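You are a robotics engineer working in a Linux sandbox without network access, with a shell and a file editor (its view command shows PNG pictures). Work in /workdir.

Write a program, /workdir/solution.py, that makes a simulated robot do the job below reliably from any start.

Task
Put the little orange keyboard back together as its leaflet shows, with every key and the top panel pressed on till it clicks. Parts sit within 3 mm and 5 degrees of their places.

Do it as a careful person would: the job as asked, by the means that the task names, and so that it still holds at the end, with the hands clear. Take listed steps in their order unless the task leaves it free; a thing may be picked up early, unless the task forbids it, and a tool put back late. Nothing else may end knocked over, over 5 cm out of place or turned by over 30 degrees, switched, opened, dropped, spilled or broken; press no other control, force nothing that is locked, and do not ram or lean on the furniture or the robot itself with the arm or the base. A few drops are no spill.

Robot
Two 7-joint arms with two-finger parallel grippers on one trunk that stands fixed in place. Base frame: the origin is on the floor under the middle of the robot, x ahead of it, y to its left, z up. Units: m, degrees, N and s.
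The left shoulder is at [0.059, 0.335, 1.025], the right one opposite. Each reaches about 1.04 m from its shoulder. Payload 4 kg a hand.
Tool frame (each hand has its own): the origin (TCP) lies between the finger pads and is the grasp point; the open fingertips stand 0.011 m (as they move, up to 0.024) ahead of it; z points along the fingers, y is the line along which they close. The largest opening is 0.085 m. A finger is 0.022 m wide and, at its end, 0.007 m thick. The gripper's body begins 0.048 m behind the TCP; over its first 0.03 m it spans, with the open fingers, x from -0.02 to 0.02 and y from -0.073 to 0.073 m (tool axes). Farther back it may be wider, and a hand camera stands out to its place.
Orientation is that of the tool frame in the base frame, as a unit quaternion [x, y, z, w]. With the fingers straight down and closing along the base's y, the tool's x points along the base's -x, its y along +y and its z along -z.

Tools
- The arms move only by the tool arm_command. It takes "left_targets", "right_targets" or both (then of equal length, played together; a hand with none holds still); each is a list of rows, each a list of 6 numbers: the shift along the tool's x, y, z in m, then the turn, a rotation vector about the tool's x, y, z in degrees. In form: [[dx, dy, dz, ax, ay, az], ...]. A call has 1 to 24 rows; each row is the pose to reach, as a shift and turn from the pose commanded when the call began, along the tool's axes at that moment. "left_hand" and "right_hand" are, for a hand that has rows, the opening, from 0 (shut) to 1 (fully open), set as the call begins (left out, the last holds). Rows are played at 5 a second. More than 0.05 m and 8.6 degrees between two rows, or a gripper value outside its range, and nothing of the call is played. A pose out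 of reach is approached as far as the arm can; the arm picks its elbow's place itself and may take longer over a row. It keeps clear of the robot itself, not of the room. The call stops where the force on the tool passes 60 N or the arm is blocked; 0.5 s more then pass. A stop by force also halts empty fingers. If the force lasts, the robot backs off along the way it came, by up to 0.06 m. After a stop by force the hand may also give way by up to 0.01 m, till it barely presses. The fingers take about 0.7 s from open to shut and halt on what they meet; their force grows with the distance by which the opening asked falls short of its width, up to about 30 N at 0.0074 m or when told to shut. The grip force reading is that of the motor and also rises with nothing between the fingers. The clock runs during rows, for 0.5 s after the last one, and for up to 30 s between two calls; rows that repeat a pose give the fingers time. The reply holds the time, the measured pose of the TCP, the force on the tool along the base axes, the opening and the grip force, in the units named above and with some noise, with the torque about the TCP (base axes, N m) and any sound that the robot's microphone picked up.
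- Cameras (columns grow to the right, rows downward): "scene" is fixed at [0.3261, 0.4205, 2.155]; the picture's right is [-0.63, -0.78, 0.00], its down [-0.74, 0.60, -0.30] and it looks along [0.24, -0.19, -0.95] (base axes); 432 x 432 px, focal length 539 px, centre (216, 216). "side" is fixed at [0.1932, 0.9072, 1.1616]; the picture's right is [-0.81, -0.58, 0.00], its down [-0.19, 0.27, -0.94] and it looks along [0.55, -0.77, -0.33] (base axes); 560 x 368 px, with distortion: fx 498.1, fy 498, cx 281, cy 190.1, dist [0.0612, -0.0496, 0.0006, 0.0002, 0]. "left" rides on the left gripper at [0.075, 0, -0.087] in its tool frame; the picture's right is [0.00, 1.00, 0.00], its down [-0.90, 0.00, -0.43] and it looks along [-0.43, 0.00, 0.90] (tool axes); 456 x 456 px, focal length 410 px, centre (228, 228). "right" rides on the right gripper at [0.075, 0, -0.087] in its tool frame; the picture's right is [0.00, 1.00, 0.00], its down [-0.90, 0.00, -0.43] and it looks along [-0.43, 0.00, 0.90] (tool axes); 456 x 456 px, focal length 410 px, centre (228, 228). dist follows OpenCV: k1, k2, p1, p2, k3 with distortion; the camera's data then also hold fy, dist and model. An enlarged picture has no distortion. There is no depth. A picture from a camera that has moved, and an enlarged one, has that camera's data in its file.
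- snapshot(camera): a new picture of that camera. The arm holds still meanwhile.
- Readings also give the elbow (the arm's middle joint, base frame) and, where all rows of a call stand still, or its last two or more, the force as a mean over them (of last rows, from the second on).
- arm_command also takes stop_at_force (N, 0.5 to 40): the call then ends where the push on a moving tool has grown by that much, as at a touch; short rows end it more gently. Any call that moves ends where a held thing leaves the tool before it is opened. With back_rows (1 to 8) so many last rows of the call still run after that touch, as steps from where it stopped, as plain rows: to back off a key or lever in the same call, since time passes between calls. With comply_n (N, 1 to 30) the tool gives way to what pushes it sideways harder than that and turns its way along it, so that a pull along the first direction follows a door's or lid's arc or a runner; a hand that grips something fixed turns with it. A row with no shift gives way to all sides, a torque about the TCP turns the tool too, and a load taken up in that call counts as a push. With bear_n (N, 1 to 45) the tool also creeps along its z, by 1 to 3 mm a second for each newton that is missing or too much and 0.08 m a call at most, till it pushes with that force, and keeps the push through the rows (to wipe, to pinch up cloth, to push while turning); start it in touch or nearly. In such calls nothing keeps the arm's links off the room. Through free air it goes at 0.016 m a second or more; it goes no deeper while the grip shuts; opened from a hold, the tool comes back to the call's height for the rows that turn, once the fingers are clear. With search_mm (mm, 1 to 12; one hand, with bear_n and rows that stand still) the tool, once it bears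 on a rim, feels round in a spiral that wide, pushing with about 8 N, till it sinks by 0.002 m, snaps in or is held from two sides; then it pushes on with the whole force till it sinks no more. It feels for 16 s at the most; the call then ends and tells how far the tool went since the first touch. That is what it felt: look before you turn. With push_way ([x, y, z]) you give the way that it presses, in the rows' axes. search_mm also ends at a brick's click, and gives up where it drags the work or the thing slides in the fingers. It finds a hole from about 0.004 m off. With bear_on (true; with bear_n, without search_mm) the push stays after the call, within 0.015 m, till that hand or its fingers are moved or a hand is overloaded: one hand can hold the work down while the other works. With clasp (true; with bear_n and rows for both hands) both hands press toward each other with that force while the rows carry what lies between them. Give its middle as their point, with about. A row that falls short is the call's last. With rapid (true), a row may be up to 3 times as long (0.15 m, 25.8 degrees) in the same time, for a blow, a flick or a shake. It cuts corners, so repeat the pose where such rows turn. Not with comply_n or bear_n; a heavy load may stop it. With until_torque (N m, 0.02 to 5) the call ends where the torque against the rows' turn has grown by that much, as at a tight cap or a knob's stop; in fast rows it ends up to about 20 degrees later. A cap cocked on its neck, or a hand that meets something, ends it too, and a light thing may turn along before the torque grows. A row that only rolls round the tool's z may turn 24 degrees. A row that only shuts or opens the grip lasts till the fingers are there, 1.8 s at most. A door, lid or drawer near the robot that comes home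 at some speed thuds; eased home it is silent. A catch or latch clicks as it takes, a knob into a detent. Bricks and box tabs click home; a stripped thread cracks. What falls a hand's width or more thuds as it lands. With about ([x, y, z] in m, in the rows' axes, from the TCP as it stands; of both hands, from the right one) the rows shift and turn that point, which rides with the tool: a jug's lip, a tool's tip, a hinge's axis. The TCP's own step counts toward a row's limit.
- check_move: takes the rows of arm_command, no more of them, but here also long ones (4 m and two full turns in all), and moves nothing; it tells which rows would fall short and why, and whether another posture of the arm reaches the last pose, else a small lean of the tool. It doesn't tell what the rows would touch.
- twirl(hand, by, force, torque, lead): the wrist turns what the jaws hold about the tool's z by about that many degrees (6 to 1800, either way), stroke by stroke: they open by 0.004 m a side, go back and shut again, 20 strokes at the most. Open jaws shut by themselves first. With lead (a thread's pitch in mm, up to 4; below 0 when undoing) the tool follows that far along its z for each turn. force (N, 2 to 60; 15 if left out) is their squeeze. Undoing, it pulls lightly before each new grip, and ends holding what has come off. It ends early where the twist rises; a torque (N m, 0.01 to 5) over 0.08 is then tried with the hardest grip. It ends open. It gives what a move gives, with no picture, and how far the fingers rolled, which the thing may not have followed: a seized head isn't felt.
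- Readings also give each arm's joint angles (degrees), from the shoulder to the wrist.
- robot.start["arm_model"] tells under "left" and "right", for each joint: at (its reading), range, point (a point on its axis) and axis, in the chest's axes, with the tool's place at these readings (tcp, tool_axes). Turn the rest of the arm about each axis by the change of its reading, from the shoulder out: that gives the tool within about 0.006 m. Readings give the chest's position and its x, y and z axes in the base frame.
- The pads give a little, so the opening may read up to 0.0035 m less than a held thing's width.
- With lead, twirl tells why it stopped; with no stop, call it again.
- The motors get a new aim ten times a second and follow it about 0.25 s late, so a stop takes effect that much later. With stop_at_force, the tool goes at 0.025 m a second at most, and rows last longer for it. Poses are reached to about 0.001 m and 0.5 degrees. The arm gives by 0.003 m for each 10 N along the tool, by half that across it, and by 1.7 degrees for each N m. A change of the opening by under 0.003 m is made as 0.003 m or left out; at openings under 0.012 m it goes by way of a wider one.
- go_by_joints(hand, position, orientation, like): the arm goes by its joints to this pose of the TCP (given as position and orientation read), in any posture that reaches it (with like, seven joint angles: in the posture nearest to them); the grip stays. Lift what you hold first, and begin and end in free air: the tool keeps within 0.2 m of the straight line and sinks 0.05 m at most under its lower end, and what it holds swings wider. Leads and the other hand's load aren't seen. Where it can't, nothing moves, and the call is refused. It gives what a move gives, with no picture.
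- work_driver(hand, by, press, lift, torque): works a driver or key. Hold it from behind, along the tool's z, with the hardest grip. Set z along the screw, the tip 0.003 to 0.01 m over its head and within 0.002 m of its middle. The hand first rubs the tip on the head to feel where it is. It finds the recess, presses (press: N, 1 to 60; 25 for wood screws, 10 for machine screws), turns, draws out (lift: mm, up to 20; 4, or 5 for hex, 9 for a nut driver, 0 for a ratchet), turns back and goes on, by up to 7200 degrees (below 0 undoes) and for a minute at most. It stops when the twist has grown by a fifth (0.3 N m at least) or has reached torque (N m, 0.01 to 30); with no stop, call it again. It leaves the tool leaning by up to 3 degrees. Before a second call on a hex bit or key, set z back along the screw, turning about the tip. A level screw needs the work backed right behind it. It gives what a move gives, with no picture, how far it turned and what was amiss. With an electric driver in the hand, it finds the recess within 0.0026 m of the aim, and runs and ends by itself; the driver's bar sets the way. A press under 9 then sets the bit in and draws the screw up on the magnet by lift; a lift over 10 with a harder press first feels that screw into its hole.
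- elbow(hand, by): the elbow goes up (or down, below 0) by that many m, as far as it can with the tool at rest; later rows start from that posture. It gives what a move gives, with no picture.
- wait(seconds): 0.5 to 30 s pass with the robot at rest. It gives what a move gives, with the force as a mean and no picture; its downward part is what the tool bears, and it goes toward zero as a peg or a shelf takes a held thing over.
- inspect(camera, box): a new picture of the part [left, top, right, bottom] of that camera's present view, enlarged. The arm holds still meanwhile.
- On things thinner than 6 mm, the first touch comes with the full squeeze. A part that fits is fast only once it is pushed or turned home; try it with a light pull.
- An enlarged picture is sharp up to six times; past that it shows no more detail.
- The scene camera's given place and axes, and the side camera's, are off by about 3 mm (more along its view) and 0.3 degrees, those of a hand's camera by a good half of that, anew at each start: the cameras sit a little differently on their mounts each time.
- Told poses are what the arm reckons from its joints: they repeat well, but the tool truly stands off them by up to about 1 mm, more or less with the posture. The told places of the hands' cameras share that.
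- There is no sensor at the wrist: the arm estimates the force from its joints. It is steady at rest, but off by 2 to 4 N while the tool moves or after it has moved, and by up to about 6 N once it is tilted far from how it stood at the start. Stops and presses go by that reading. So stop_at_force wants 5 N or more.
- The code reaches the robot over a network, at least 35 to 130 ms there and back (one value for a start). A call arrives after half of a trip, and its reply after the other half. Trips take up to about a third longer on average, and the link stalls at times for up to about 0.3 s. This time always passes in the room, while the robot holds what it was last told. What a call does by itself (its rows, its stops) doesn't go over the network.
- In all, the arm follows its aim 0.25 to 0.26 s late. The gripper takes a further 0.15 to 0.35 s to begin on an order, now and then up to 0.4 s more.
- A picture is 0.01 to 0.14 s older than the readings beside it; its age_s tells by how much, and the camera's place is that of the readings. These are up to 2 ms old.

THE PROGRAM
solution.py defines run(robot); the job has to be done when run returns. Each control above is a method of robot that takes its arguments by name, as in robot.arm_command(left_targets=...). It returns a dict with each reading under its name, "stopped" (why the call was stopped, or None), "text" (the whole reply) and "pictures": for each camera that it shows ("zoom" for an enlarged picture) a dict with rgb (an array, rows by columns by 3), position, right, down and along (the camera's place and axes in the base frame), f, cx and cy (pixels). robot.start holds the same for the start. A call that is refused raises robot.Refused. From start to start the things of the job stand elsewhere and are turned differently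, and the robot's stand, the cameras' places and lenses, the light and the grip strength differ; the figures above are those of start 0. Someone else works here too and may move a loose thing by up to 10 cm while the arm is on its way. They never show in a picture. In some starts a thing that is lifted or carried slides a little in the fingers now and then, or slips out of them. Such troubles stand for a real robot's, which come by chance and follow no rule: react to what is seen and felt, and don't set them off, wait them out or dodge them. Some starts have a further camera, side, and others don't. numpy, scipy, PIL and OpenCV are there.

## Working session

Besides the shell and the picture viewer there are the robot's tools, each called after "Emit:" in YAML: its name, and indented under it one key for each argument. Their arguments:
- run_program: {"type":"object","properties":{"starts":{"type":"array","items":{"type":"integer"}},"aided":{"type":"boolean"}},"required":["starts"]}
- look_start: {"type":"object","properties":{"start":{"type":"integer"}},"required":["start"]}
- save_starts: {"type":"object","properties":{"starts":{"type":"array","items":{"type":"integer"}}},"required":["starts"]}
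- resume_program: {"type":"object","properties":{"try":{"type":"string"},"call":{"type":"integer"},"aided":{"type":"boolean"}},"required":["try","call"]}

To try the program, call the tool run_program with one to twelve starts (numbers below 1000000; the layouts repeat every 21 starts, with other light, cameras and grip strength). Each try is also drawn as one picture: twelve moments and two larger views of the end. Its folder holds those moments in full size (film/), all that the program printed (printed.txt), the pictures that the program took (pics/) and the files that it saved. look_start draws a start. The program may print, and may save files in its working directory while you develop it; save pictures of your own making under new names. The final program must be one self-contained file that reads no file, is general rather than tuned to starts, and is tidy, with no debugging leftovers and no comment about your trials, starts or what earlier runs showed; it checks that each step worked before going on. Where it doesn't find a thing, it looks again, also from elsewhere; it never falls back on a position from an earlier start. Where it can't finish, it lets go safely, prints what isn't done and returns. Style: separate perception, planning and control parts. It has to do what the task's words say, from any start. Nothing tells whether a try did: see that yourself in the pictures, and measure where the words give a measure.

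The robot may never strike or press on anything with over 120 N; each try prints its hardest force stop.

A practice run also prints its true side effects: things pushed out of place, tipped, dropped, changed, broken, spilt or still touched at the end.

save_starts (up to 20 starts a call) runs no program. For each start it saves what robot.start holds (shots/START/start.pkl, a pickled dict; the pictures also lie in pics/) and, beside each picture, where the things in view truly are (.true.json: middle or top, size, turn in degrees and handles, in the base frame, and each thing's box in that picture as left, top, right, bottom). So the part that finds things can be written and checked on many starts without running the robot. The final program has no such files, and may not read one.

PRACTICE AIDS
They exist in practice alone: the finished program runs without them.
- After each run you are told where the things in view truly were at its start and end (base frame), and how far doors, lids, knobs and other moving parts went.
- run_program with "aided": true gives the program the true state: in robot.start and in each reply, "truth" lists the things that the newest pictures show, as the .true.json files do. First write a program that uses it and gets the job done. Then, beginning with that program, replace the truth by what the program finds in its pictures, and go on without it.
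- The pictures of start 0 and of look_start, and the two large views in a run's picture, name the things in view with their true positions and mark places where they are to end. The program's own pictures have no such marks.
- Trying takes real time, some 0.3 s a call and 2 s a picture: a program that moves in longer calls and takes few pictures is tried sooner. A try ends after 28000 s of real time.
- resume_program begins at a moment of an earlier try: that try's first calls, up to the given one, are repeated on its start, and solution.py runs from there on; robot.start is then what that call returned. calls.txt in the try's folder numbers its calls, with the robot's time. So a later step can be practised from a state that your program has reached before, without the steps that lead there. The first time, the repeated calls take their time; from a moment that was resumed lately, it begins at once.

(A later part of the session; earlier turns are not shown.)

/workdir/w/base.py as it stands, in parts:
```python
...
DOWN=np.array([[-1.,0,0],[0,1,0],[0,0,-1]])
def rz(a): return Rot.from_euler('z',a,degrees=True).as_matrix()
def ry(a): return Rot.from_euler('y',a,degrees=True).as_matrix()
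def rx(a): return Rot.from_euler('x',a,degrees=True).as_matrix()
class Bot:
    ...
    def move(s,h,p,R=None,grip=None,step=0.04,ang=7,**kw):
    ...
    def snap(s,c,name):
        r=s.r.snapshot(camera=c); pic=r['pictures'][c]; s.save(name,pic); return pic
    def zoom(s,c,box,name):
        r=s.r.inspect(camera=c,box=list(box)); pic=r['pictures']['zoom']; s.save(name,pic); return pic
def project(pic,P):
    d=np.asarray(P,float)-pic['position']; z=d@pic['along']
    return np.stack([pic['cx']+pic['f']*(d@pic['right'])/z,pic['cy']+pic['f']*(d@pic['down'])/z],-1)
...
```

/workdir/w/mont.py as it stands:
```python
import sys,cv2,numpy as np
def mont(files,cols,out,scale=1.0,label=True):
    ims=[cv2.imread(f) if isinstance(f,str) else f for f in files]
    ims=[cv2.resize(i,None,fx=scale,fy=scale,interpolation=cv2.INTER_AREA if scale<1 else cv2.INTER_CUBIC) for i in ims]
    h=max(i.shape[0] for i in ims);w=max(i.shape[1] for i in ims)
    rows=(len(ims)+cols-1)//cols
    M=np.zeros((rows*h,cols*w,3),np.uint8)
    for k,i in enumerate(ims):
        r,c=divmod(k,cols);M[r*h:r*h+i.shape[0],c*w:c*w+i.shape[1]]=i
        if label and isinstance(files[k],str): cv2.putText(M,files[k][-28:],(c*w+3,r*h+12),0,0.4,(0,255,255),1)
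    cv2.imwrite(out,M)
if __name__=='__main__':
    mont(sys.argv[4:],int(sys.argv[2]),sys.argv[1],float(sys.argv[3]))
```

View /workdir/w/a.png

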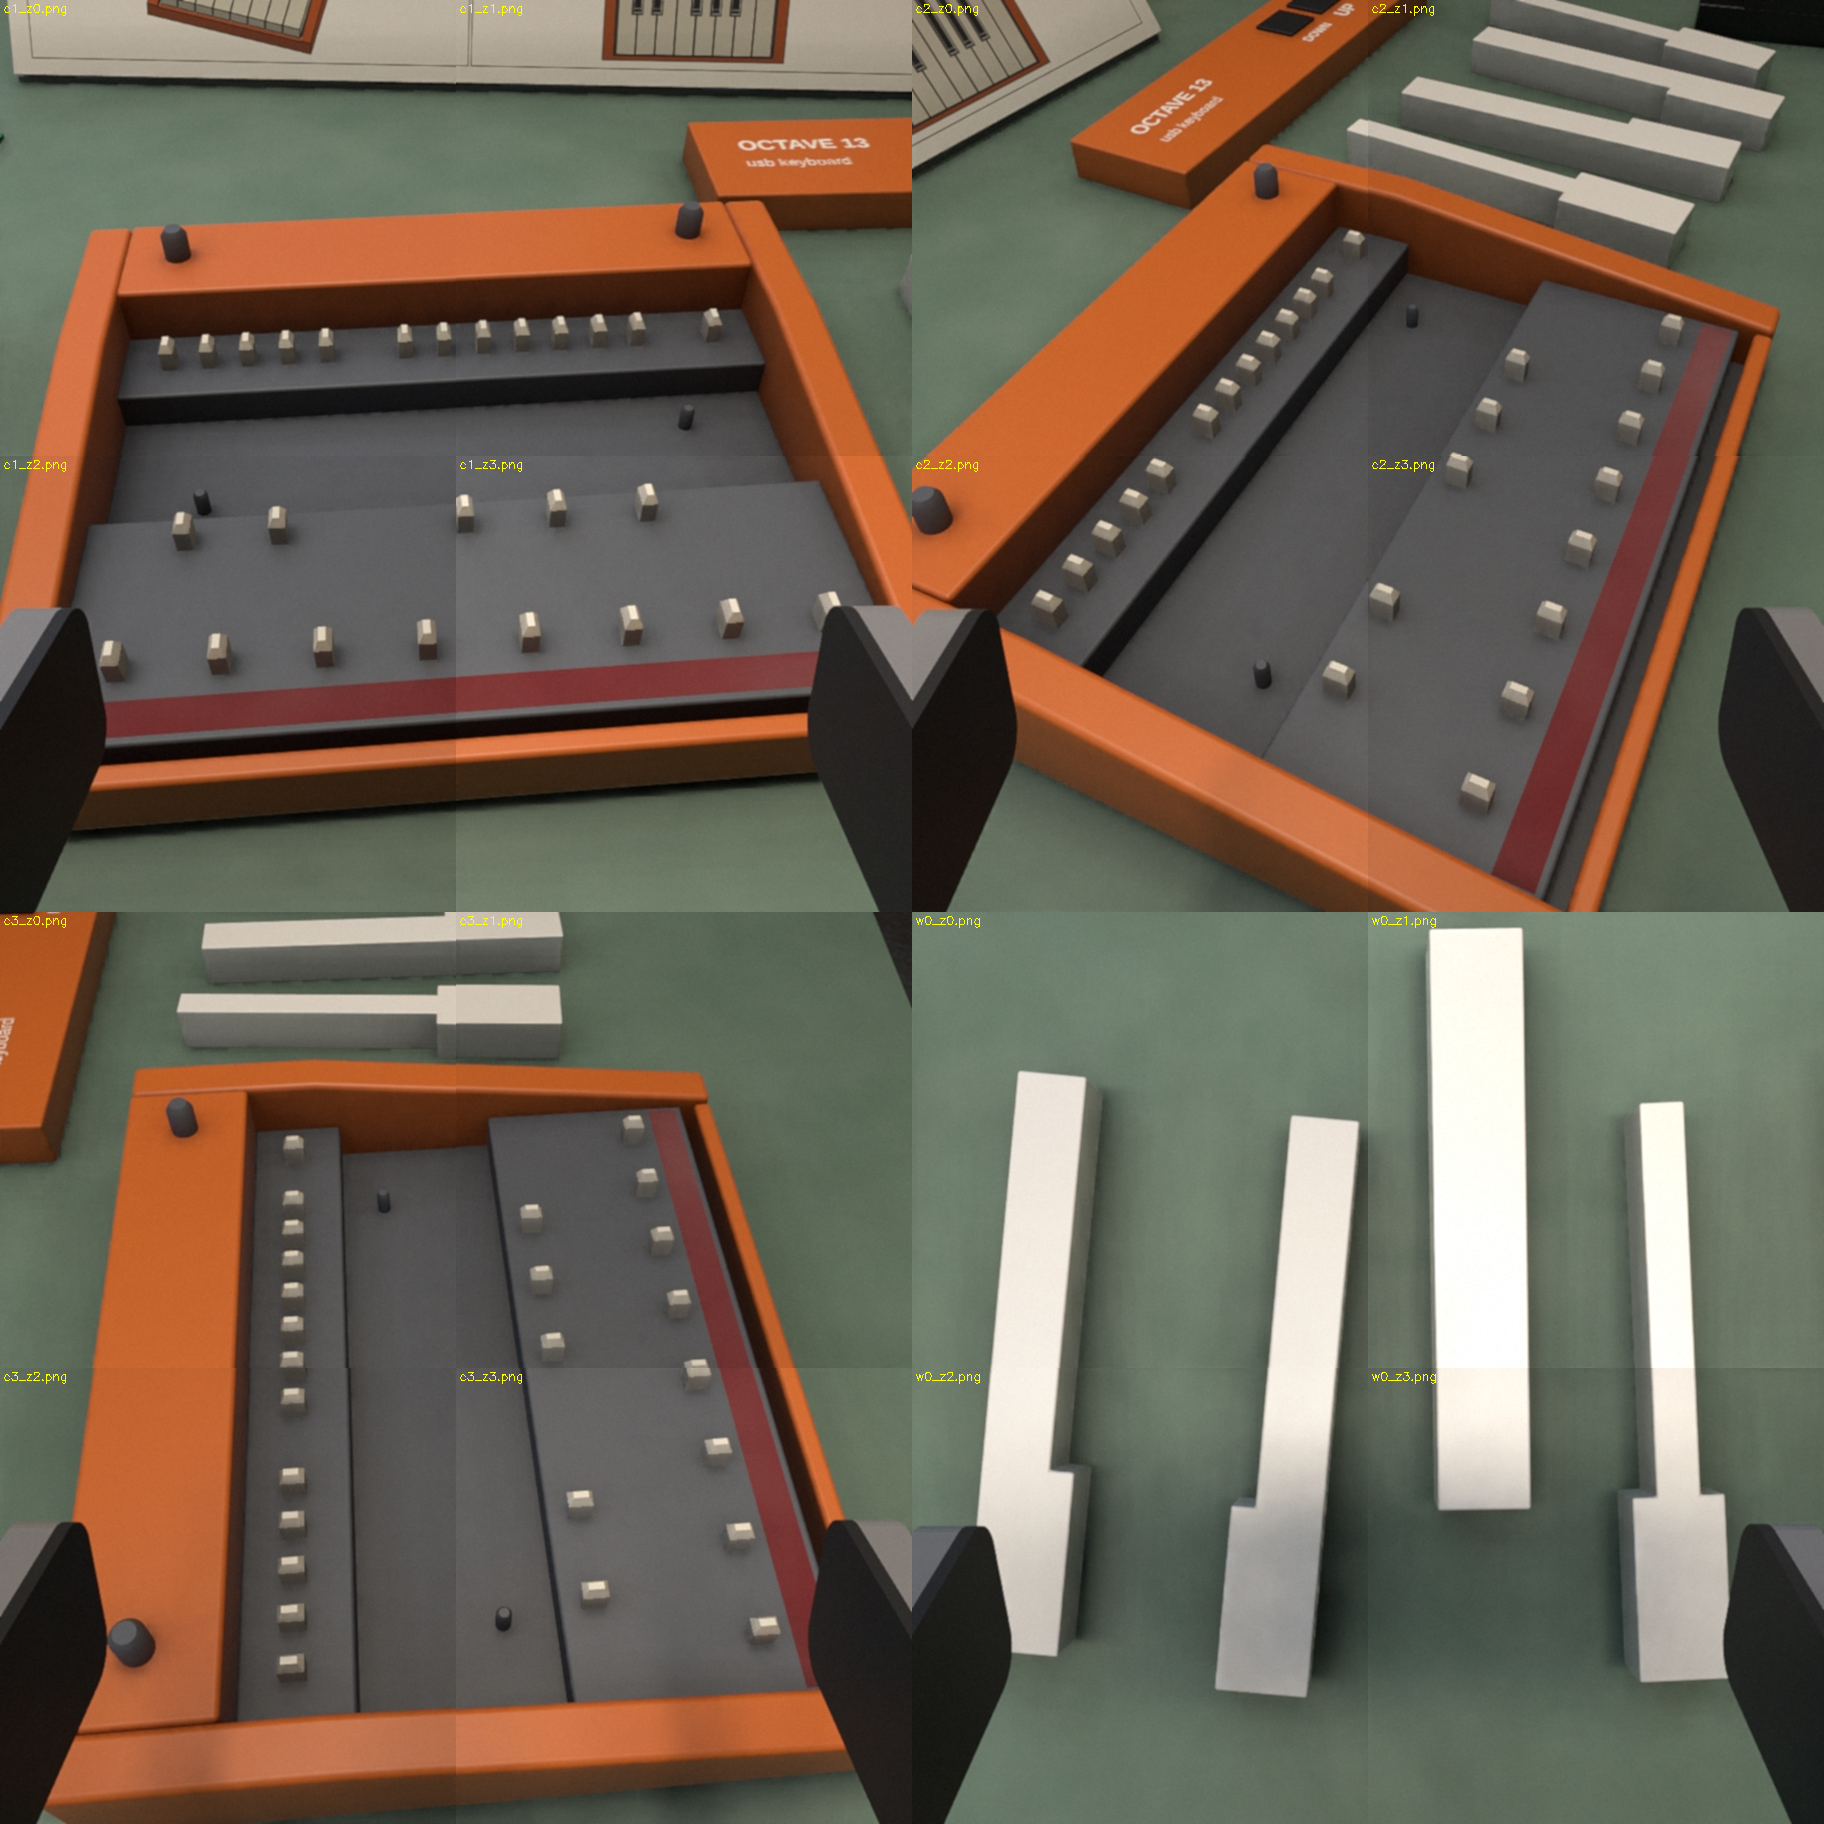

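View /workdir/w/b.png

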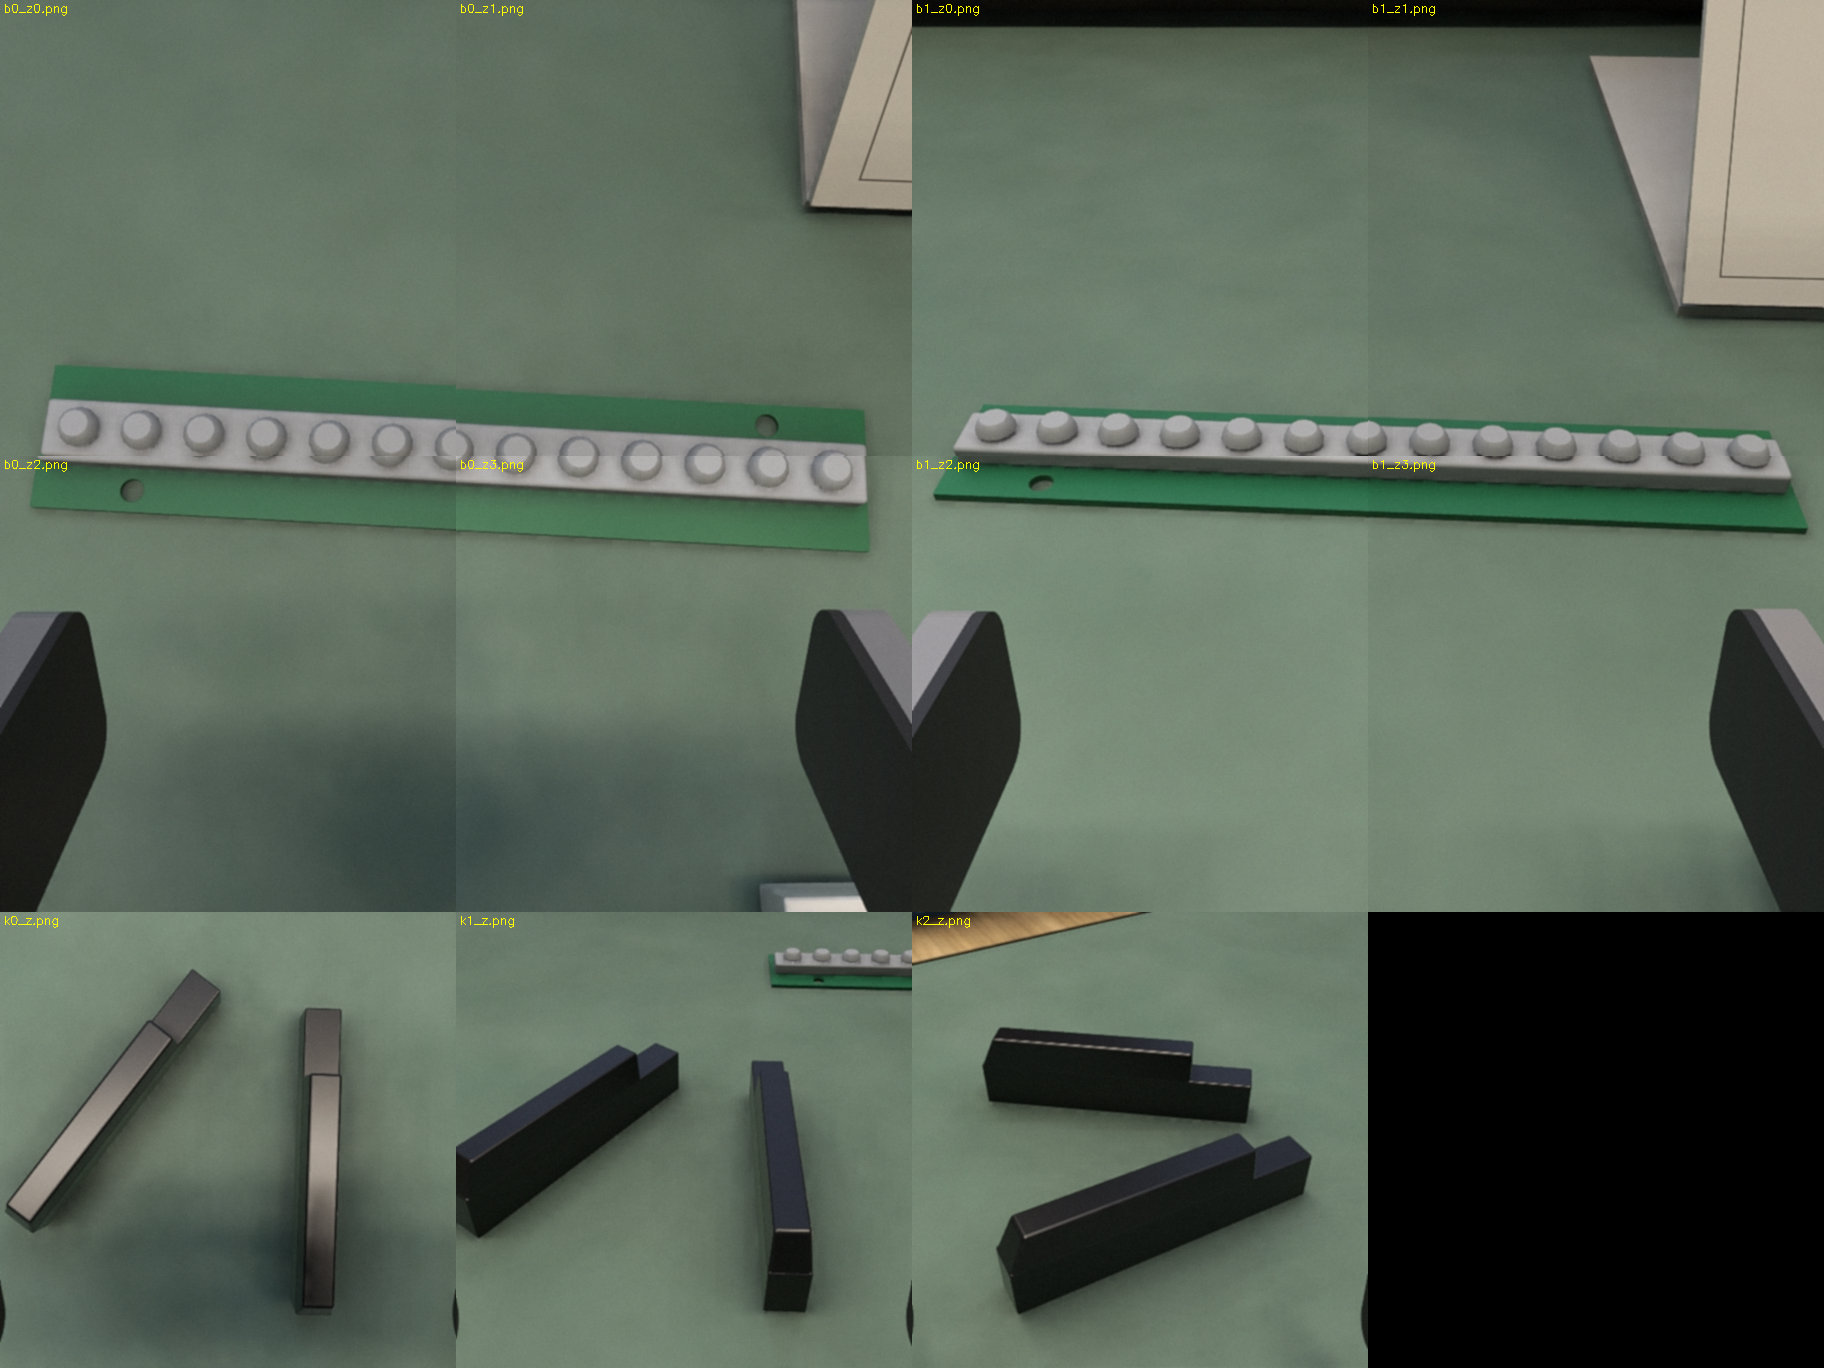

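```bash
cd /workdir; cat > w/tri.py <<'E'
import sys,pickle,glob,numpy as np,cv2
sys.path.insert(0,'/workdir/w')
from base import *
from scipy.optimize import least_squares
np.set_printoptions(precision=4,suppress=True,linewidth=160)
D='/workdir/runs/004_start0/'
def load(n,D=D): return pickle.load(open(D+n+'.pkl','rb'))
def ray(p,uv):
    uv=np.asarray(uv,float)
    d=p['along']+((uv[...,0]-p['cx'])/p['f'])[...,None]*p['right']+((uv[...,1]-p['cy'])/p['f'])[...,None]*p['down']
    return d/np.linalg.norm(d,axis=-1,keepdims=True)
def onplane(p,uv,z):
    d=ray(p,uv); return p['position']+d*((z-p['position'][2])/d[...,2])[...,None]
def tops(p):
    g=p['rgb'].astype(np.float32).min(2)
    g=cv2.GaussianBlur(g,(0,0),1)
    bg=cv2.medianBlur(g.astype(np.uint8),61).astype(np.float32)
    mx=cv2.dilate(g,np.ones((31,31)))
    m=((g>bg+50)&(g>bg+0.8*(mx-bg))).astype(np.uint8)
    n,l,st,c=cv2.connectedComponentsWithStats(m)
    out=[]
    for i in range(1,n):
        x,y,w,h,a=st[i]
        if 12<a<260 and x>2 and y>2 and x+w<454 and y+h<454: out.append(c[i])
    return np.array(out).reshape(-1,2)
def corr(p,x):
    A=np.stack([p['right'],p['down'],p['along']],1)
    q=dict(p); q['position']=p['position']+A@x[:3]; A=A@Rot.from_rotvec(x[3:6]).as_matrix()
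    q['right'],q['down'],q['along']=A.T; return q
if __name__=='__main__':
    pics={n:load(n) for n in [f'c{i}_z{j}' for i in range(4) for j in range(4)]}
    for j in range(4): pics[f'l2_{j}']=load(f'l2_{j}','/workdir/runs/003_start0/')
    print({k:v for k,v in pics['c0_z0'].items() if k!='rgb'})
    det={n:tops(p)+0.5 for n,p in pics.items()}
    for z in np.arange(0.755,0.775,0.002):
        a=np.vstack([onplane(pics[n],det[n],z) for n in pics if n.startswith('c0')])
        b=np.vstack([onplane(pics[n],det[n],z) for n in pics if n.startswith('c1')])
        d=np.linalg.norm(a[:,None]-b[None],axis=2).min(1); print(z,len(a),np.median(d))
E
python3 w/tri.py
```

```text
{'position': array([0.6758, 0.0895, 1.0398]), 'right': array([ 0.0002, -1.    ,  0.0021]), 'down': array([-1.    , -0.0002,  0.0064]), 'along': array([-0.0064, -0.0021, -1.    ]), 'f': 1021.6, 'cx': 459.1, 'cy': 454.5, 'age_s': 0.09}
0.755 30 0.014769529236957197
0.757 30 0.012763136491214206
0.759 30 0.012489880211111679
0.761 30 0.01034999693097915
0.763 30 0.008132699246663655
0.765 30 0.005918750549271522
0.767 30 0.003710041654746263
0.769 30 0.0015297659898115931
0.771 30 0.0014028060177222025
0.773 30 0.0033051143024892165
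0.775 30 0.005280852809158704
```

```bash
cd /workdir; cat > w/ba.py <<'E'
from tri import *
pics={n:load(n) for n in [f'c{i}_z{j}' for i in range(4) for j in range(4)]}
for j in range(4): pics[f'l2_{j}']=load(f'l2_{j}','/workdir/runs/003_start0/')
det={n:tops(p)+0.5 for n,p in pics.items()}
a=np.vstack([onplane(pics[n],det[n],0.77) for n in pics if n.startswith('l2')])
c=np.array([0.674,0.09,0.74]); R=rz(5)
L=(a-c)@R
keep=[i for i in range(len(L)) if min(abs(L[i,0]-v) for v in (0.045,-0.028,-0.07))<0.012 and abs(L[i,1])<0.09]
P=a[keep]; print(len(P))
def proj_ok(p,P):
    return project(p,P)
for it in range(2):
    obs=[]
    x=np.zeros(6) if it==0 else r.x[:6]
    for n,p in pics.items():
        uv=project(corr(p,x),P)
        for i in range(len(P)):
            if len(det[n])==0: continue
            d=np.linalg.norm(det[n]-uv[i],axis=1); j=d.argmin()
            if d[j]<(14 if it==0 else 3): obs.append((n,i,det[n][j]))
    views=sorted({n[:2] for n in pics})
    def res(v):
        Q=v[6+6*len(views):].reshape(-1,3)
        cp={n:corr(corr(p,v[:6]),v[6+6*views.index(n[:2]):][:6]) for n,p in pics.items()}
        e=[project(cp[n],Q[i])-uv for n,i,uv in obs]
        w=v[6:6+6*len(views)].reshape(-1,6)
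        return np.r_[np.ravel(e)/0.4,v[:3]/0.002,v[3:6]/0.004,(w[:,:3]/0.0005).ravel(),(w[:,3:]/0.001).ravel()]
    r=least_squares(res,np.r_[np.zeros(6+6*len(views)),P.ravel()],loss='soft_l1',x_scale=0.001)
    P=r.x[6+6*len(views):].reshape(-1,3)
    print(len(obs),np.median(abs(r.fun[:2*len(obs)]))*0.4,r.x[:3]*1e3,np.degrees(r.x[3:6]))
    print(r.x[6:6+6*len(views)].reshape(-1,6)*[1e3,1e3,1e3,57.3,57.3,57.3])
L=(P-c)@R*1000
o=np.lexsort((L[:,1],np.round(L[:,0]/25)))
print(np.round(L[o],2))
pickle.dump({v:(r.x[:6],r.x[6+6*i:][:6]) for i,v in enumerate(views)},open('/workdir/w/corr0.pkl','wb'))
E
cd w; python3 ba.py
```

```text
27
130 0.20857078898538361 [ 2.0737 -2.0031 -1.3721] [-0.6995 -0.246   0.0268]
[[ 0.1229  0.0519 -0.4935  0.1443 -0.02   -0.0811]
 [-0.095  -0.2658 -0.7998 -0.148   0.0183  0.2946]
 [-0.5952  0.4028  0.4668  0.0648  0.1839  0.0411]
 [ 0.9297  0.0425  0.4339 -0.0121 -0.1135  0.0054]
 [ 0.0062 -0.3053  0.0342 -0.0708 -0.0129 -0.0795]]
122 0.1851502786233823 [ 1.7949 -2.3433 -1.202 ] [-0.695  -0.2317  0.1116]
[[ 0.0675 -0.0638 -0.161   0.0455  0.0044 -0.0886]
 [-0.1036 -0.1624 -0.5836 -0.0493  0.0118  0.2619]
 [-0.6001  0.2237  0.406   0.0702  0.1905  0.0498]
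 [ 1.001   0.0666  0.3599 -0.0085 -0.1009  0.0099]
 [ 0.0548 -0.1538 -0.146  -0.0872 -0.037  -0.0939]]
[[-64.27 -82.79  28.65]
 [-63.99 -59.09  28.91]
 [-63.79 -35.44  29.04]
 [-63.68 -11.8   29.29]
 [-63.47  11.86  29.38]
 [-63.63  35.5   29.76]
 [-63.49  59.05  30.01]
 [-63.36  82.59  30.19]
 [-26.81 -47.53  28.84]
 [-26.65 -23.9   29.02]
 [-26.52  -0.26  29.33]
 [-35.7   23.72 222.84]
 [-26.55  46.97  29.77]
 [-26.28  70.57  29.86]
 [ 42.87 -83.28  28.26]
 [ 43.04 -59.66  28.54]
 [ 43.1  -47.87  28.6 ]
 [ 43.18 -36.11  28.6 ]
 [ 43.29 -24.32  28.69]
 [ 43.32 -12.55  28.77]
 [ 43.39  -0.72  28.84]
 [ 43.6   10.99  28.89]
 [ 43.71  34.54  29.32]
 [ 43.73  46.33  29.37]
 [ 43.79  58.04  29.38]
 [ 43.89  69.86  29.47]
 [ 44.    81.65  29.53]]
```

```bash
cd /workdir; cat > w/man.py <<'E'
from tri import *
PITCH=23.6
W=(3.5-np.arange(8))*PITCH; B=np.array([(W[i]+W[i+1])/2 for i in (0,1,3,4,5)])
PEG=np.array([[-63.6,v,29.5] for v in W]+[[-26.6,v,29.5] for v in B]+[[43.4,v,29.5] for v in np.r_[W,B]])
c=np.array([0.674,0.09,0.74]); R=rz(5)
PW=PEG/1000@R.T+c
co=pickle.load(open('/workdir/w/corr0.pkl','rb'))
pics={n:load(n) for n in [f'c{i}_z{j}' for i in range(4) for j in range(4)]}
for j in range(4): pics[f'l2_{j}']=load(f'l2_{j}','/workdir/runs/003_start0/')
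for v in co:
    ns=[n for n in pics if n[:2]==v]
    for n in ns: pics[n]=corr(corr(pics[n],co[v][0]),co[v][1])
    for th in (8,3):
        obs=[]
        for n in ns:
            d=tops(pics[n])+0.5
            for i,uv in enumerate(project(pics[n],PW)):
                if len(d) and np.linalg.norm(d-uv,axis=1).min()<th: obs.append((n,i,d[np.linalg.norm(d-uv,axis=1).argmin()]))
        r=least_squares(lambda x:np.ravel([project(corr(pics[n],x),PW[i])-uv for n,i,uv in obs]),np.zeros(6),x_scale=.001,loss='soft_l1',f_scale=.5)
        for n in ns: pics[n]=corr(pics[n],r.x)
    if __name__=='__main__': print(v,len(obs),np.std(r.fun))
off={'c1':(0,0),'c2':(912,0),'c3':(0,912)}
def tri(**k):
    A=np.zeros((3,3));b=np.zeros(3);L=[]
    for v,(x,y) in k.items():
        x-=off[v][0];y-=off[v][1]
        p=pics[f'{v}_z{(x>=456)+2*(y>=456)}']; d=ray(p,(x%456+.5,y%456+.5)); M=np.eye(3)-np.outer(d,d);A+=M;b+=M@p['position'];L.append((M,p['position']))
    X=np.linalg.solve(A,b)
    return np.round((X-c)@R*1000,1),round(max(np.linalg.norm(M@(X-o)) for M,o in L)*1000,1)
if __name__=='__main__':
    print('rear block fr',tri(c1=(752,264),c2=(1336,186),c3=(248,1092)))
    print('rail top fr',tri(c1=(764,364),c2=(1408,244),c3=(339,1128)))
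    print('rail bot fr',tri(c1=(759,390),c2=(1408,272),c3=(343,1154)))
    print('plate rear',tri(c1=(819,481),c2=(1543,280),c3=(488,1118)))
    print('rail back',tri(c1=(744,309),c2=(1336,227),c3=(256,1132)))
    print('post R',tri(c1=(691,205),c2=(1265,168),c3=(177,1103)))
    print('post L',tri(c1=(174,229),c2=(927,496),c3=(125,1633)))
    print('pin R',tri(c1=(687,408),c2=(1412,307),c3=(383,1193)))
    print('pin L',tri(c1=(200,494),c2=(1262,664),c3=(504,1612)))
    print('plate front',tri(c2=(1738,330),c3=(679,1108)))
    print('wall front',tri(c2=(1778,309),c3=(700,1073)))
    print('wall rear',tri(c1=(762,202),c2=(1264,145),c3=(137,1070)))
    print('kink',tri(c2=(1400,174),c3=(315,1060)))
    print('lip',tri(c2=(1765,339),c3=(703,1106)))
    print('felt',tri(c2=(1703,323),c3=(650,1109)),tri(c2=(1730,329),c3=(673,1108)))
    x=co['c0'][0]
    def pl(n,pts,z):
        return np.round(np.array([onplane(corr(load(f'{n}{(u>=456)+2*(v>=456)}' if n[-1]=='z' and n[0]!='k' else n),x),(u%456+.5,v%456+.5),z) for u,v in pts])*1000,1)
    def show(name,P):
        print(name,np.round(np.linalg.norm(P-np.roll(P,-1,0),axis=1),1),P.mean(0))
    o=np.array([912,912])
    show('C',pl('w0_z',np.array([(1019,1072),(1086,1078),(1050,1469),(1074,1472),(1057,1655)])-o,0.756))
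    show('E',pl('w0_z',np.array([(1291,1116),(1359,1122),(1306,1696),(1216,1688),(1232,1506),(1256,1507)])-o,0.756))
    show('C2',pl('w0_z',np.array([(1430,929),(1522,928),(1530,1507),(1438,1509)])-o,0.756))
    show('D',pl('w0_z',np.array([(1640,1103),(1683,1102),(1700,1494),(1724,1494),(1731,1678),(1640,1681),(1632,1498),(1657,1496)])-o,0.756))
    show('pcb',pl('b0_z',[(55,365),(864,410),(870,551),(31,507)],0.7416))
    show('holes',pl('b0_z',[(132,490),(766,426)],0.7416))
    show('strip',pl('b0_z',[(49,399),(865,445),(867,501),(40,455)],0.746))
E
cd w; python3 man.py
```

```text
c0 26 0.8508211730727878
c1 26 0.23870958087609023
c2 25 0.3252313705693098
c3 26 0.7815030838719996
l2 26 0.4240267171648079
rear block fr (array([ 56.4, -96.4,  37. ]), np.float64(0.4))
rail top fr (array([ 29.5, -96.2,  20.4]), np.float64(0.5))
rail bot fr (array([ 29.6, -96.8,   8.9]), np.float64(0.4))
plate rear (array([-18.7, -97. ,  20.1]), np.float64(0.5))
rail back (array([ 57.2, -97.7,  19.3]), np.float64(0.5))
post R (array([ 74.4, -80.1,  47.7]), np.float64(0.4))
post L (array([74.3, 79.8, 46.8]), np.float64(0.6))
pin R (array([ 16.5, -70. ,  16. ]), np.float64(0.3))
pin L (array([-6. , 70.1, 15.6]), np.float64(0.3))
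plate front (array([-82.2, -96.3,  20.9]), np.float64(0.4))
wall front (array([ -91.7, -110. ,   23. ]), np.float64(0.0))
wall rear (array([  92.2, -110.4,   36.5]), np.float64(0.4))
kink (array([ 34.4, -99.2,  45.3]), np.float64(0.2))
lip (array([-90.7, -97.7,  19.4]), np.float64(0.1))
felt (array([-71.8, -94.7,  21.9]), np.float64(0.2)) (array([-79.9, -95.8,  21.1]), np.float64(0.1))
C [ 16.2  95.1   5.8  44.9 141.7] [683.82 404.32 756.  ]
E [ 16.5 140.1  22.1  44.7   5.8  95. ] [661.8167 351.2667 756.    ]
C2 [ 22.1 139.5  22.4 139.8] [715.025 301.825 756.   ]
D [10.3 94.8  5.8 45.  22.2 44.8  6.  95.1] [660.6375 254.3875 756.    ]
pcb [184.7  32.3 184.9  32.9] [873.7  376.15 741.6 ]
holes [142.6 142.6] [873.65 376.4  741.6 ]
strip [181.1  12.6 181.   12.9] [874.175 376.175 746.   ]
```

```bash
cd /workdir; cat w/base.py > solution.py; cat >> solution.py <<'E'
def run(robot):
    b=Bot(robot)
    F=rz(180)@DOWN
    b.move('left',[0.55,0.25,1.0],rz(90)@DOWN)
    b.move('left',[0.55,0.25,1.0],F)
    b.move('right',[0.5,-0.25,1.05],rz(-90)@rz(180)@DOWN)
    b.move('right',[0.5,-0.25,1.05],F)
    b.move('right',[0.5,-0.25,1.05],rz(45)@ry(-60)@F)
    RR=rz(90)@ry(-115.4)@F
    b.move('right',[0.5,-0.15,1.05],RR)
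    print(b.last['right_joint angles'],b.last['right_position'])
    cam=np.array(b.last['right_position'])+RR@np.array([0.075,0,-0.087])
    P=cam+np.array([0,0.24,0]); print(P)
    def shot(name,half=0.08,at=None):
        robot.wait(seconds=0.5)
        pic=robot.snapshot(camera='right')['pictures']['right']
        u,v=project(pic,P if at is None else at); s=half/0.24*410
        z=b.zoom('right',[u-s,v-s,u+s,v+s],name)
        pickle.dump({k:v for k,v in b.last.items() if k!='pictures'},open(name+'_st.pkl','wb'))
    b.move('left',P,F)
    b.move('left',P,F,grip=0.022/0.085);b.move('left',P,F)
    shot('f_side22',0.04)
    b.move('left',P,rz(-90)@F)
    shot('f_front22',0.04)
    b.move('left',P,None,grip=0.0);b.move('left',P)
    shot('f_front0',0.04)
    b.move('left',P,None,grip=0.06/0.085);b.move('left',P)
    shot('f_front60',0.05)
    b.move('left',P,F)
    def pickshow(name,c,yaw,du,ztcp,op):
        R=rz(yaw)@ry(-25)@F
        g=np.array([c[0],c[1],ztcp])+rz(yaw)@[du,0,0]
        b.move('left',g+[0,0,0.08],R,grip=op/0.085)
        b.move('left',g,R,step=0.02)
        print(b.last['left_position'],b.last['left_ft_force'])
        b.move('left',g,R,grip=0); b.move('left',g,R)
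        print(b.last['left_gripper_width'],b.last['left_grasp_force'],b.last['left_ft_force'])
        b.move('left',g+[0,0,0.05],R)
        b.snap('left',name+'_own')
        b.move('left',g+[0,0,0.15],R)
        R=ry(-25)@F
        b.move('left',P+[du,0,0.02],R)
        shot(name+'_side')
        b.move('left',P+[du,0.02,0.0],rx(-90)@R)
        shot(name+'_under')
        b.move('left',P+[du,0.02,0.0],rx(-65)@R)
        shot(name+'_under2')
        b.move('left',P,R)
        R=rz(yaw)@ry(-25)@F
        b.move('left',g+[0,0,0.08],R); b.move('left',g+[0,0,0.0005],R,step=0.02)
        b.move('left',g,R,grip=op/0.085); b.move('left',g+[0,0,0.12],R)
    pickshow('C',(0.681,0.41),-6,-0.05,0.774,0.04)
    pickshow('K',(0.733,0.482),-2,-0.02,0.774,0.03)
E
```

```text
(no output)
```

Emit:
run_program:
  starts: [0]

```text
start 0: the program crashed; ended at 18 s after 12 calls; force stops 0; side effects: none; picture: runs/005_start0/film.png
truly, at the start (base frame, m): keyboard case middle [0.674, 0.09, 0.764], turned -85.0 degrees; contact board middle [0.873, 0.377, 0.745], turned -93.0 degrees; black key middle [0.733, 0.482, 0.753], turned -92.0 degrees; black key middle [0.751, 0.545, 0.753], turned -128.0 degrees; black key middle [0.645, -0.28, 0.753], turned -74.0 degrees; black key middle [0.827, -0.359, 0.753], turned -74.0 degrees; black key middle [0.682, -0.336, 0.753], turned -107.0 degrees; white key middle [0.702, -0.123, 0.748], turned -87.0 degrees; white key middle [0.673, 0.256, 0.748], turned -87.0 degrees; white key middle [0.67, 0.35, 0.748], turned -95.0 degrees; white key middle [0.681, 0.41, 0.748], turned -96.0 degrees; white key middle [0.705, -0.073, 0.748], turned -91.0 degrees; white key middle [0.713, -0.223, 0.748], turned -95.0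 degrees; white key middle [0.697, -0.175, 0.748], turned -91.0 degrees; white key middle [0.715, 0.303, 0.748], turned -89.0 degrees; top panel middle [0.843, -0.116, 0.749], turned -87.0 degrees
truly, at the end (base frame, m): keyboard case middle [0.674, 0.09, 0.764], turned -85.0 degrees; contact board middle [0.873, 0.377, 0.745], turned -93.0 degrees; black key middle [0.733, 0.482, 0.753], turned -92.0 degrees; black key middle [0.751, 0.545, 0.753], turned -128.0 degrees; black key middle [0.645, -0.28, 0.753], turned -74.0 degrees; black key middle [0.827, -0.359, 0.753], turned -74.0 degrees; black key middle [0.682, -0.336, 0.753], turned -107.0 degrees; white key middle [0.702, -0.123, 0.748], turned -87.0 degrees; white key middle [0.673, 0.256, 0.748], turned -87.0 degrees; white key middle [0.67, 0.35, 0.748], turned -95.0 degrees; white key middle [0.681, 0.41, 0.748], turned -96.0 degrees; white key middle [0.705, -0.073, 0.748], turned -91.0 degrees; white key middle [0.713, -0.223, 0.748], turned -95.0 degrees; white key middle [0.697, -0.175, 0.748], turned -91.0 degrees; white key middle [0.715, 0.303, 0.748], turned -89.0 degrees; top panel middle [0.843, -0.116, 0.749], turned -87.0 degrees
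[-19.6, 59.3, -109.0, 83.9, 66.5, 117.6, 175.5] [0.487, -0.2294, 1.0501]
[ 0.487      -0.10016031  1.08053279]
Traceback (most recent call last):
  File "solution.py", line 61, in run
    shot('f_side22',0.04)
    ~~~~^^^^^^^^^^^^^^^^^
  File "solution.py", line 57, in shot
    z=b.zoom('right',[u-s,v-s,u+s,v+s],name)
  File "solution.py", line 33, in zoom
    r=s.r.inspect(camera=c,box=list(box)); pic=r['pictures']['zoom']; s.save(name,pic); return pic
Refused: 718.4497027620725 is not a number from 0 to 456
```

```bash
cd /workdir; cd $(ls -d runs/* | tail -1); python3 ../../w/mont.py ../../w/a.png 4 1 f_side22.png f_front22.png f_front0.png f_front60.png C_own.png C_side.png C_under.png C_under2.png K_own.png K_side.png K_under.png K_under2.png
```

```text
[ WARN:0@0.019] global loadsave.cpp:275 findDecoder imread_('f_side22.png'): can't open/read file: check file path/integrity
[ WARN:0@0.019] global loadsave.cpp:275 findDecoder imread_('f_front22.png'): can't open/read file: check file path/integrity
[ WARN:0@0.019] global loadsave.cpp:275 findDecoder imread_('f_front0.png'): can't open/read file: check file path/integrity
[ WARN:0@0.019] global loadsave.cpp:275 findDecoder imread_('f_front60.png'): can't open/read file: check file path/integrity
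[ WARN:0@0.019] global loadsave.cpp:275 findDecoder imread_('C_own.png'): can't open/read file: check file path/integrity
[ WARN:0@0.019] global loadsave.cpp:275 findDecoder imread_('C_side.png'): can't open/read file: check file path/integrity
[ WARN:0@0.019] global loadsave.cpp:275 findDecoder imread_('C_under.png'): can't open/read file: check file path/integrity
[ WARN:0@0.019] global loadsave.cpp:275 findDecoder imread_('C_under2.png'): can't open/read file: check file path/integrity
[ WARN:0@0.019] global loadsave.cpp:275 findDecoder imread_('K_own.png'): can't open/read file: check file path/integrity
[ WARN:0@0.019] global loadsave.cpp:275 findDecoder imread_('K_side.png'): can't open/read file: check file path/integrity
[ WARN:0@0.019] global loadsave.cpp:275 findDecoder imread_('K_under.png'): can't open/read file: check file path/integrity
[ WARN:0@0.019] global loadsave.cpp:275 findDecoder imread_('K_under2.png'): can't open/read file: check file path/integrity
Traceback (most recent call last):
  File "/workdir/runs/005_start0/../../w/mont.py", line 13, in <module>
    mont(sys.argv[4:],int(sys.argv[2]),sys.argv[1],float(sys.argv[3]))
    ~~~~^^^^^^^^^^^^^^^^^^^^^^^^^^^^^^^^^^^^^^^^^^^^^^^^^^^^^^^^^^^^^^
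  File "/workdir/runs/005_start0/../../w/mont.py", line 4, in mont
    ims=[cv2.resize(i,None,fx=scale,fy=scale,interpolation=cv2.INTER_AREA if scale<1 else cv2.INTER_CUBIC) for i in ims]
         ~~~~~~~~~~^^^^^^^^^^^^^^^^^^^^^^^^^^^^^^^^^^^^^^^^^^^^^^^^^^^^^^^^^^^^^^^^^^^^^^^^^^^^^^^^^^^^^^^
cv2.error: OpenCV(4.12.0) /io/opencv/modules/imgproc/src/resize.cpp:4208: error: (-215:Assertion failed) !ssize.empty() in function 'resize'
```

View /workdir/w/a.png

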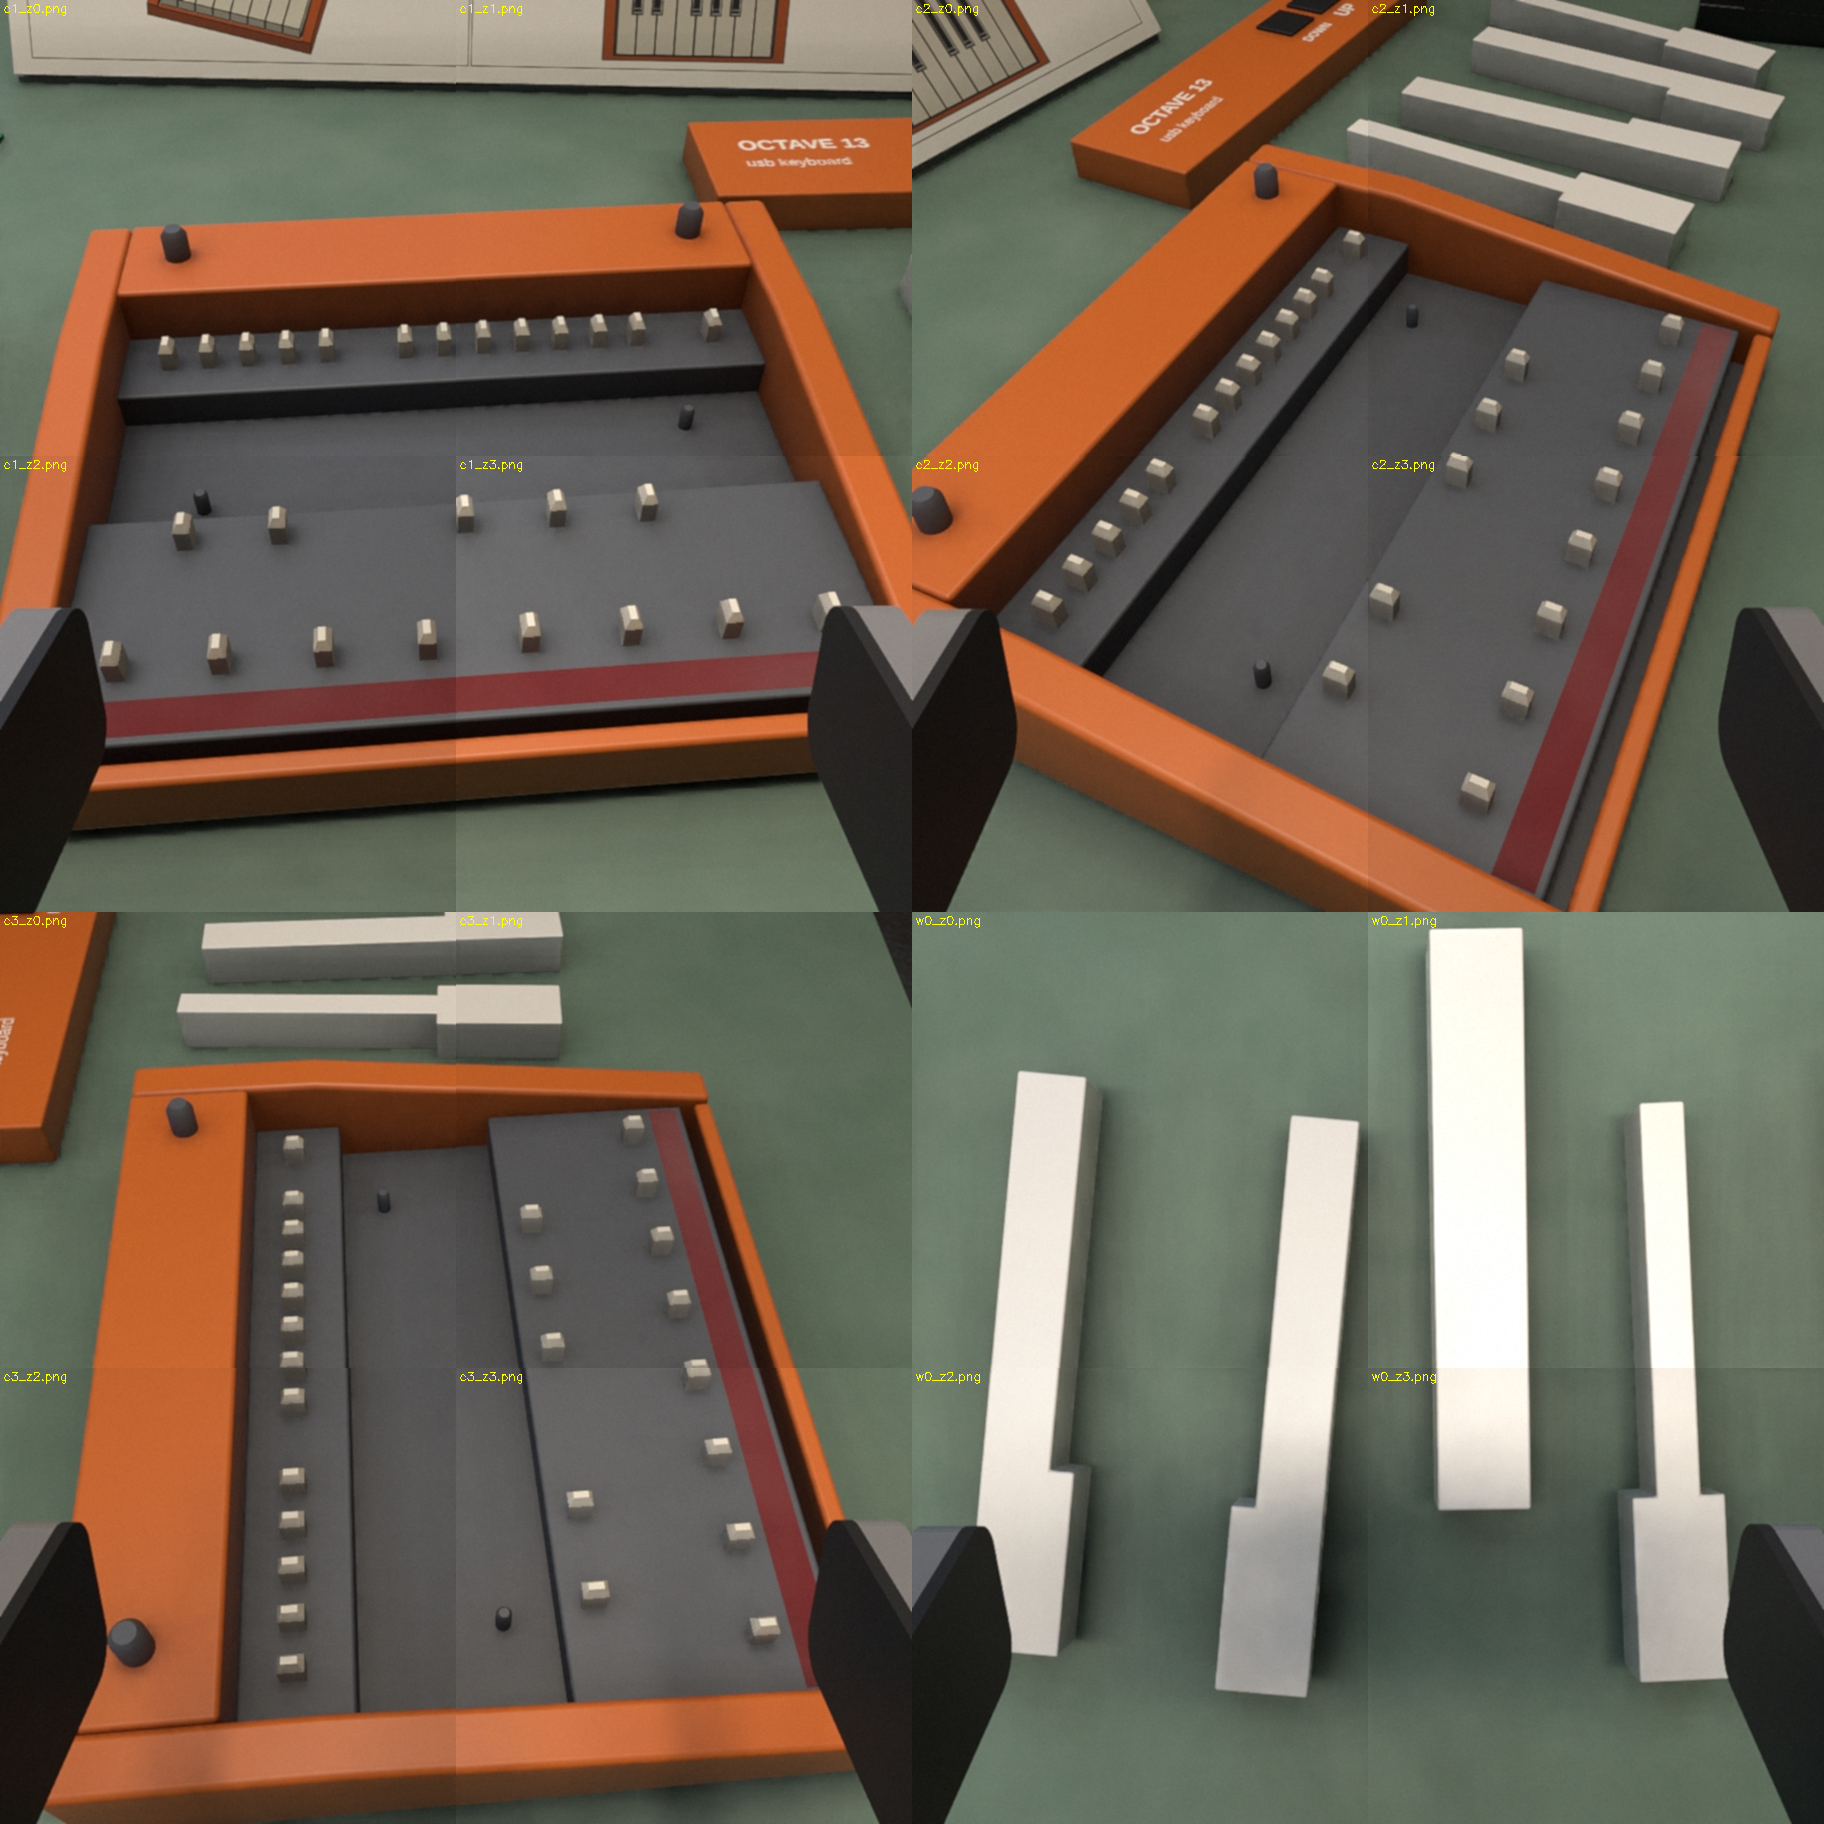

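```bash
cd /workdir; python3 - <<'E'
s=open('solution.py').read()
a=s.index("    b.move('right',[0.5,-0.25,1.05],rz(-90)"); e=s.index("    def shot")
s=s[:a]+'''    RR=rz(55)@ry(-85)@DOWN
    b.move('right',[0.5,-0.1,1.1],RR)
    print(b.last['right_joint angles'],b.last['right_position'])
    pic=robot.snapshot(camera='right')['pictures']['right']
    P=pic['position']+0.24*pic['along']+0.02*pic['down']*-1; print(P)
    Z=rz(-35); LV=Z@rx(20)
'''+s[e:]
s=s.replace("b.move('left',P,F)\n    b.move('left',P,F,grip=0.022/0.085);b.move('left',P,F)","b.move('left',P,LV@F,grip=0.022/0.085);b.move('left',P)")
s=s.replace("b.move('left',P,rz(-90)@F)","b.move('left',P,LV@rz(-90)@F)")
s=s.replace("b.move('left',P+[du,0,0.02],R)","b.move('left',P+Z@[du,0,0.02],LV@R)").replace("P+[du,0.02,0.0],rx(-90)@R","P+Z@[du,0.02,0.01],Z@rx(-60)@R").replace("P+[du,0.02,0.0],rx(-65)@R","P+Z@[du,0.02,0.01],Z@rx(-40)@R")
s=s.replace("        robot.wait(seconds=0.5)\n","        robot.wait(seconds=0.5); print(name,'short' in b.last['text'],b.last['left_joint angles'])\n")
open('solution.py','w').write(s)
E
```

```text
(no output)
```

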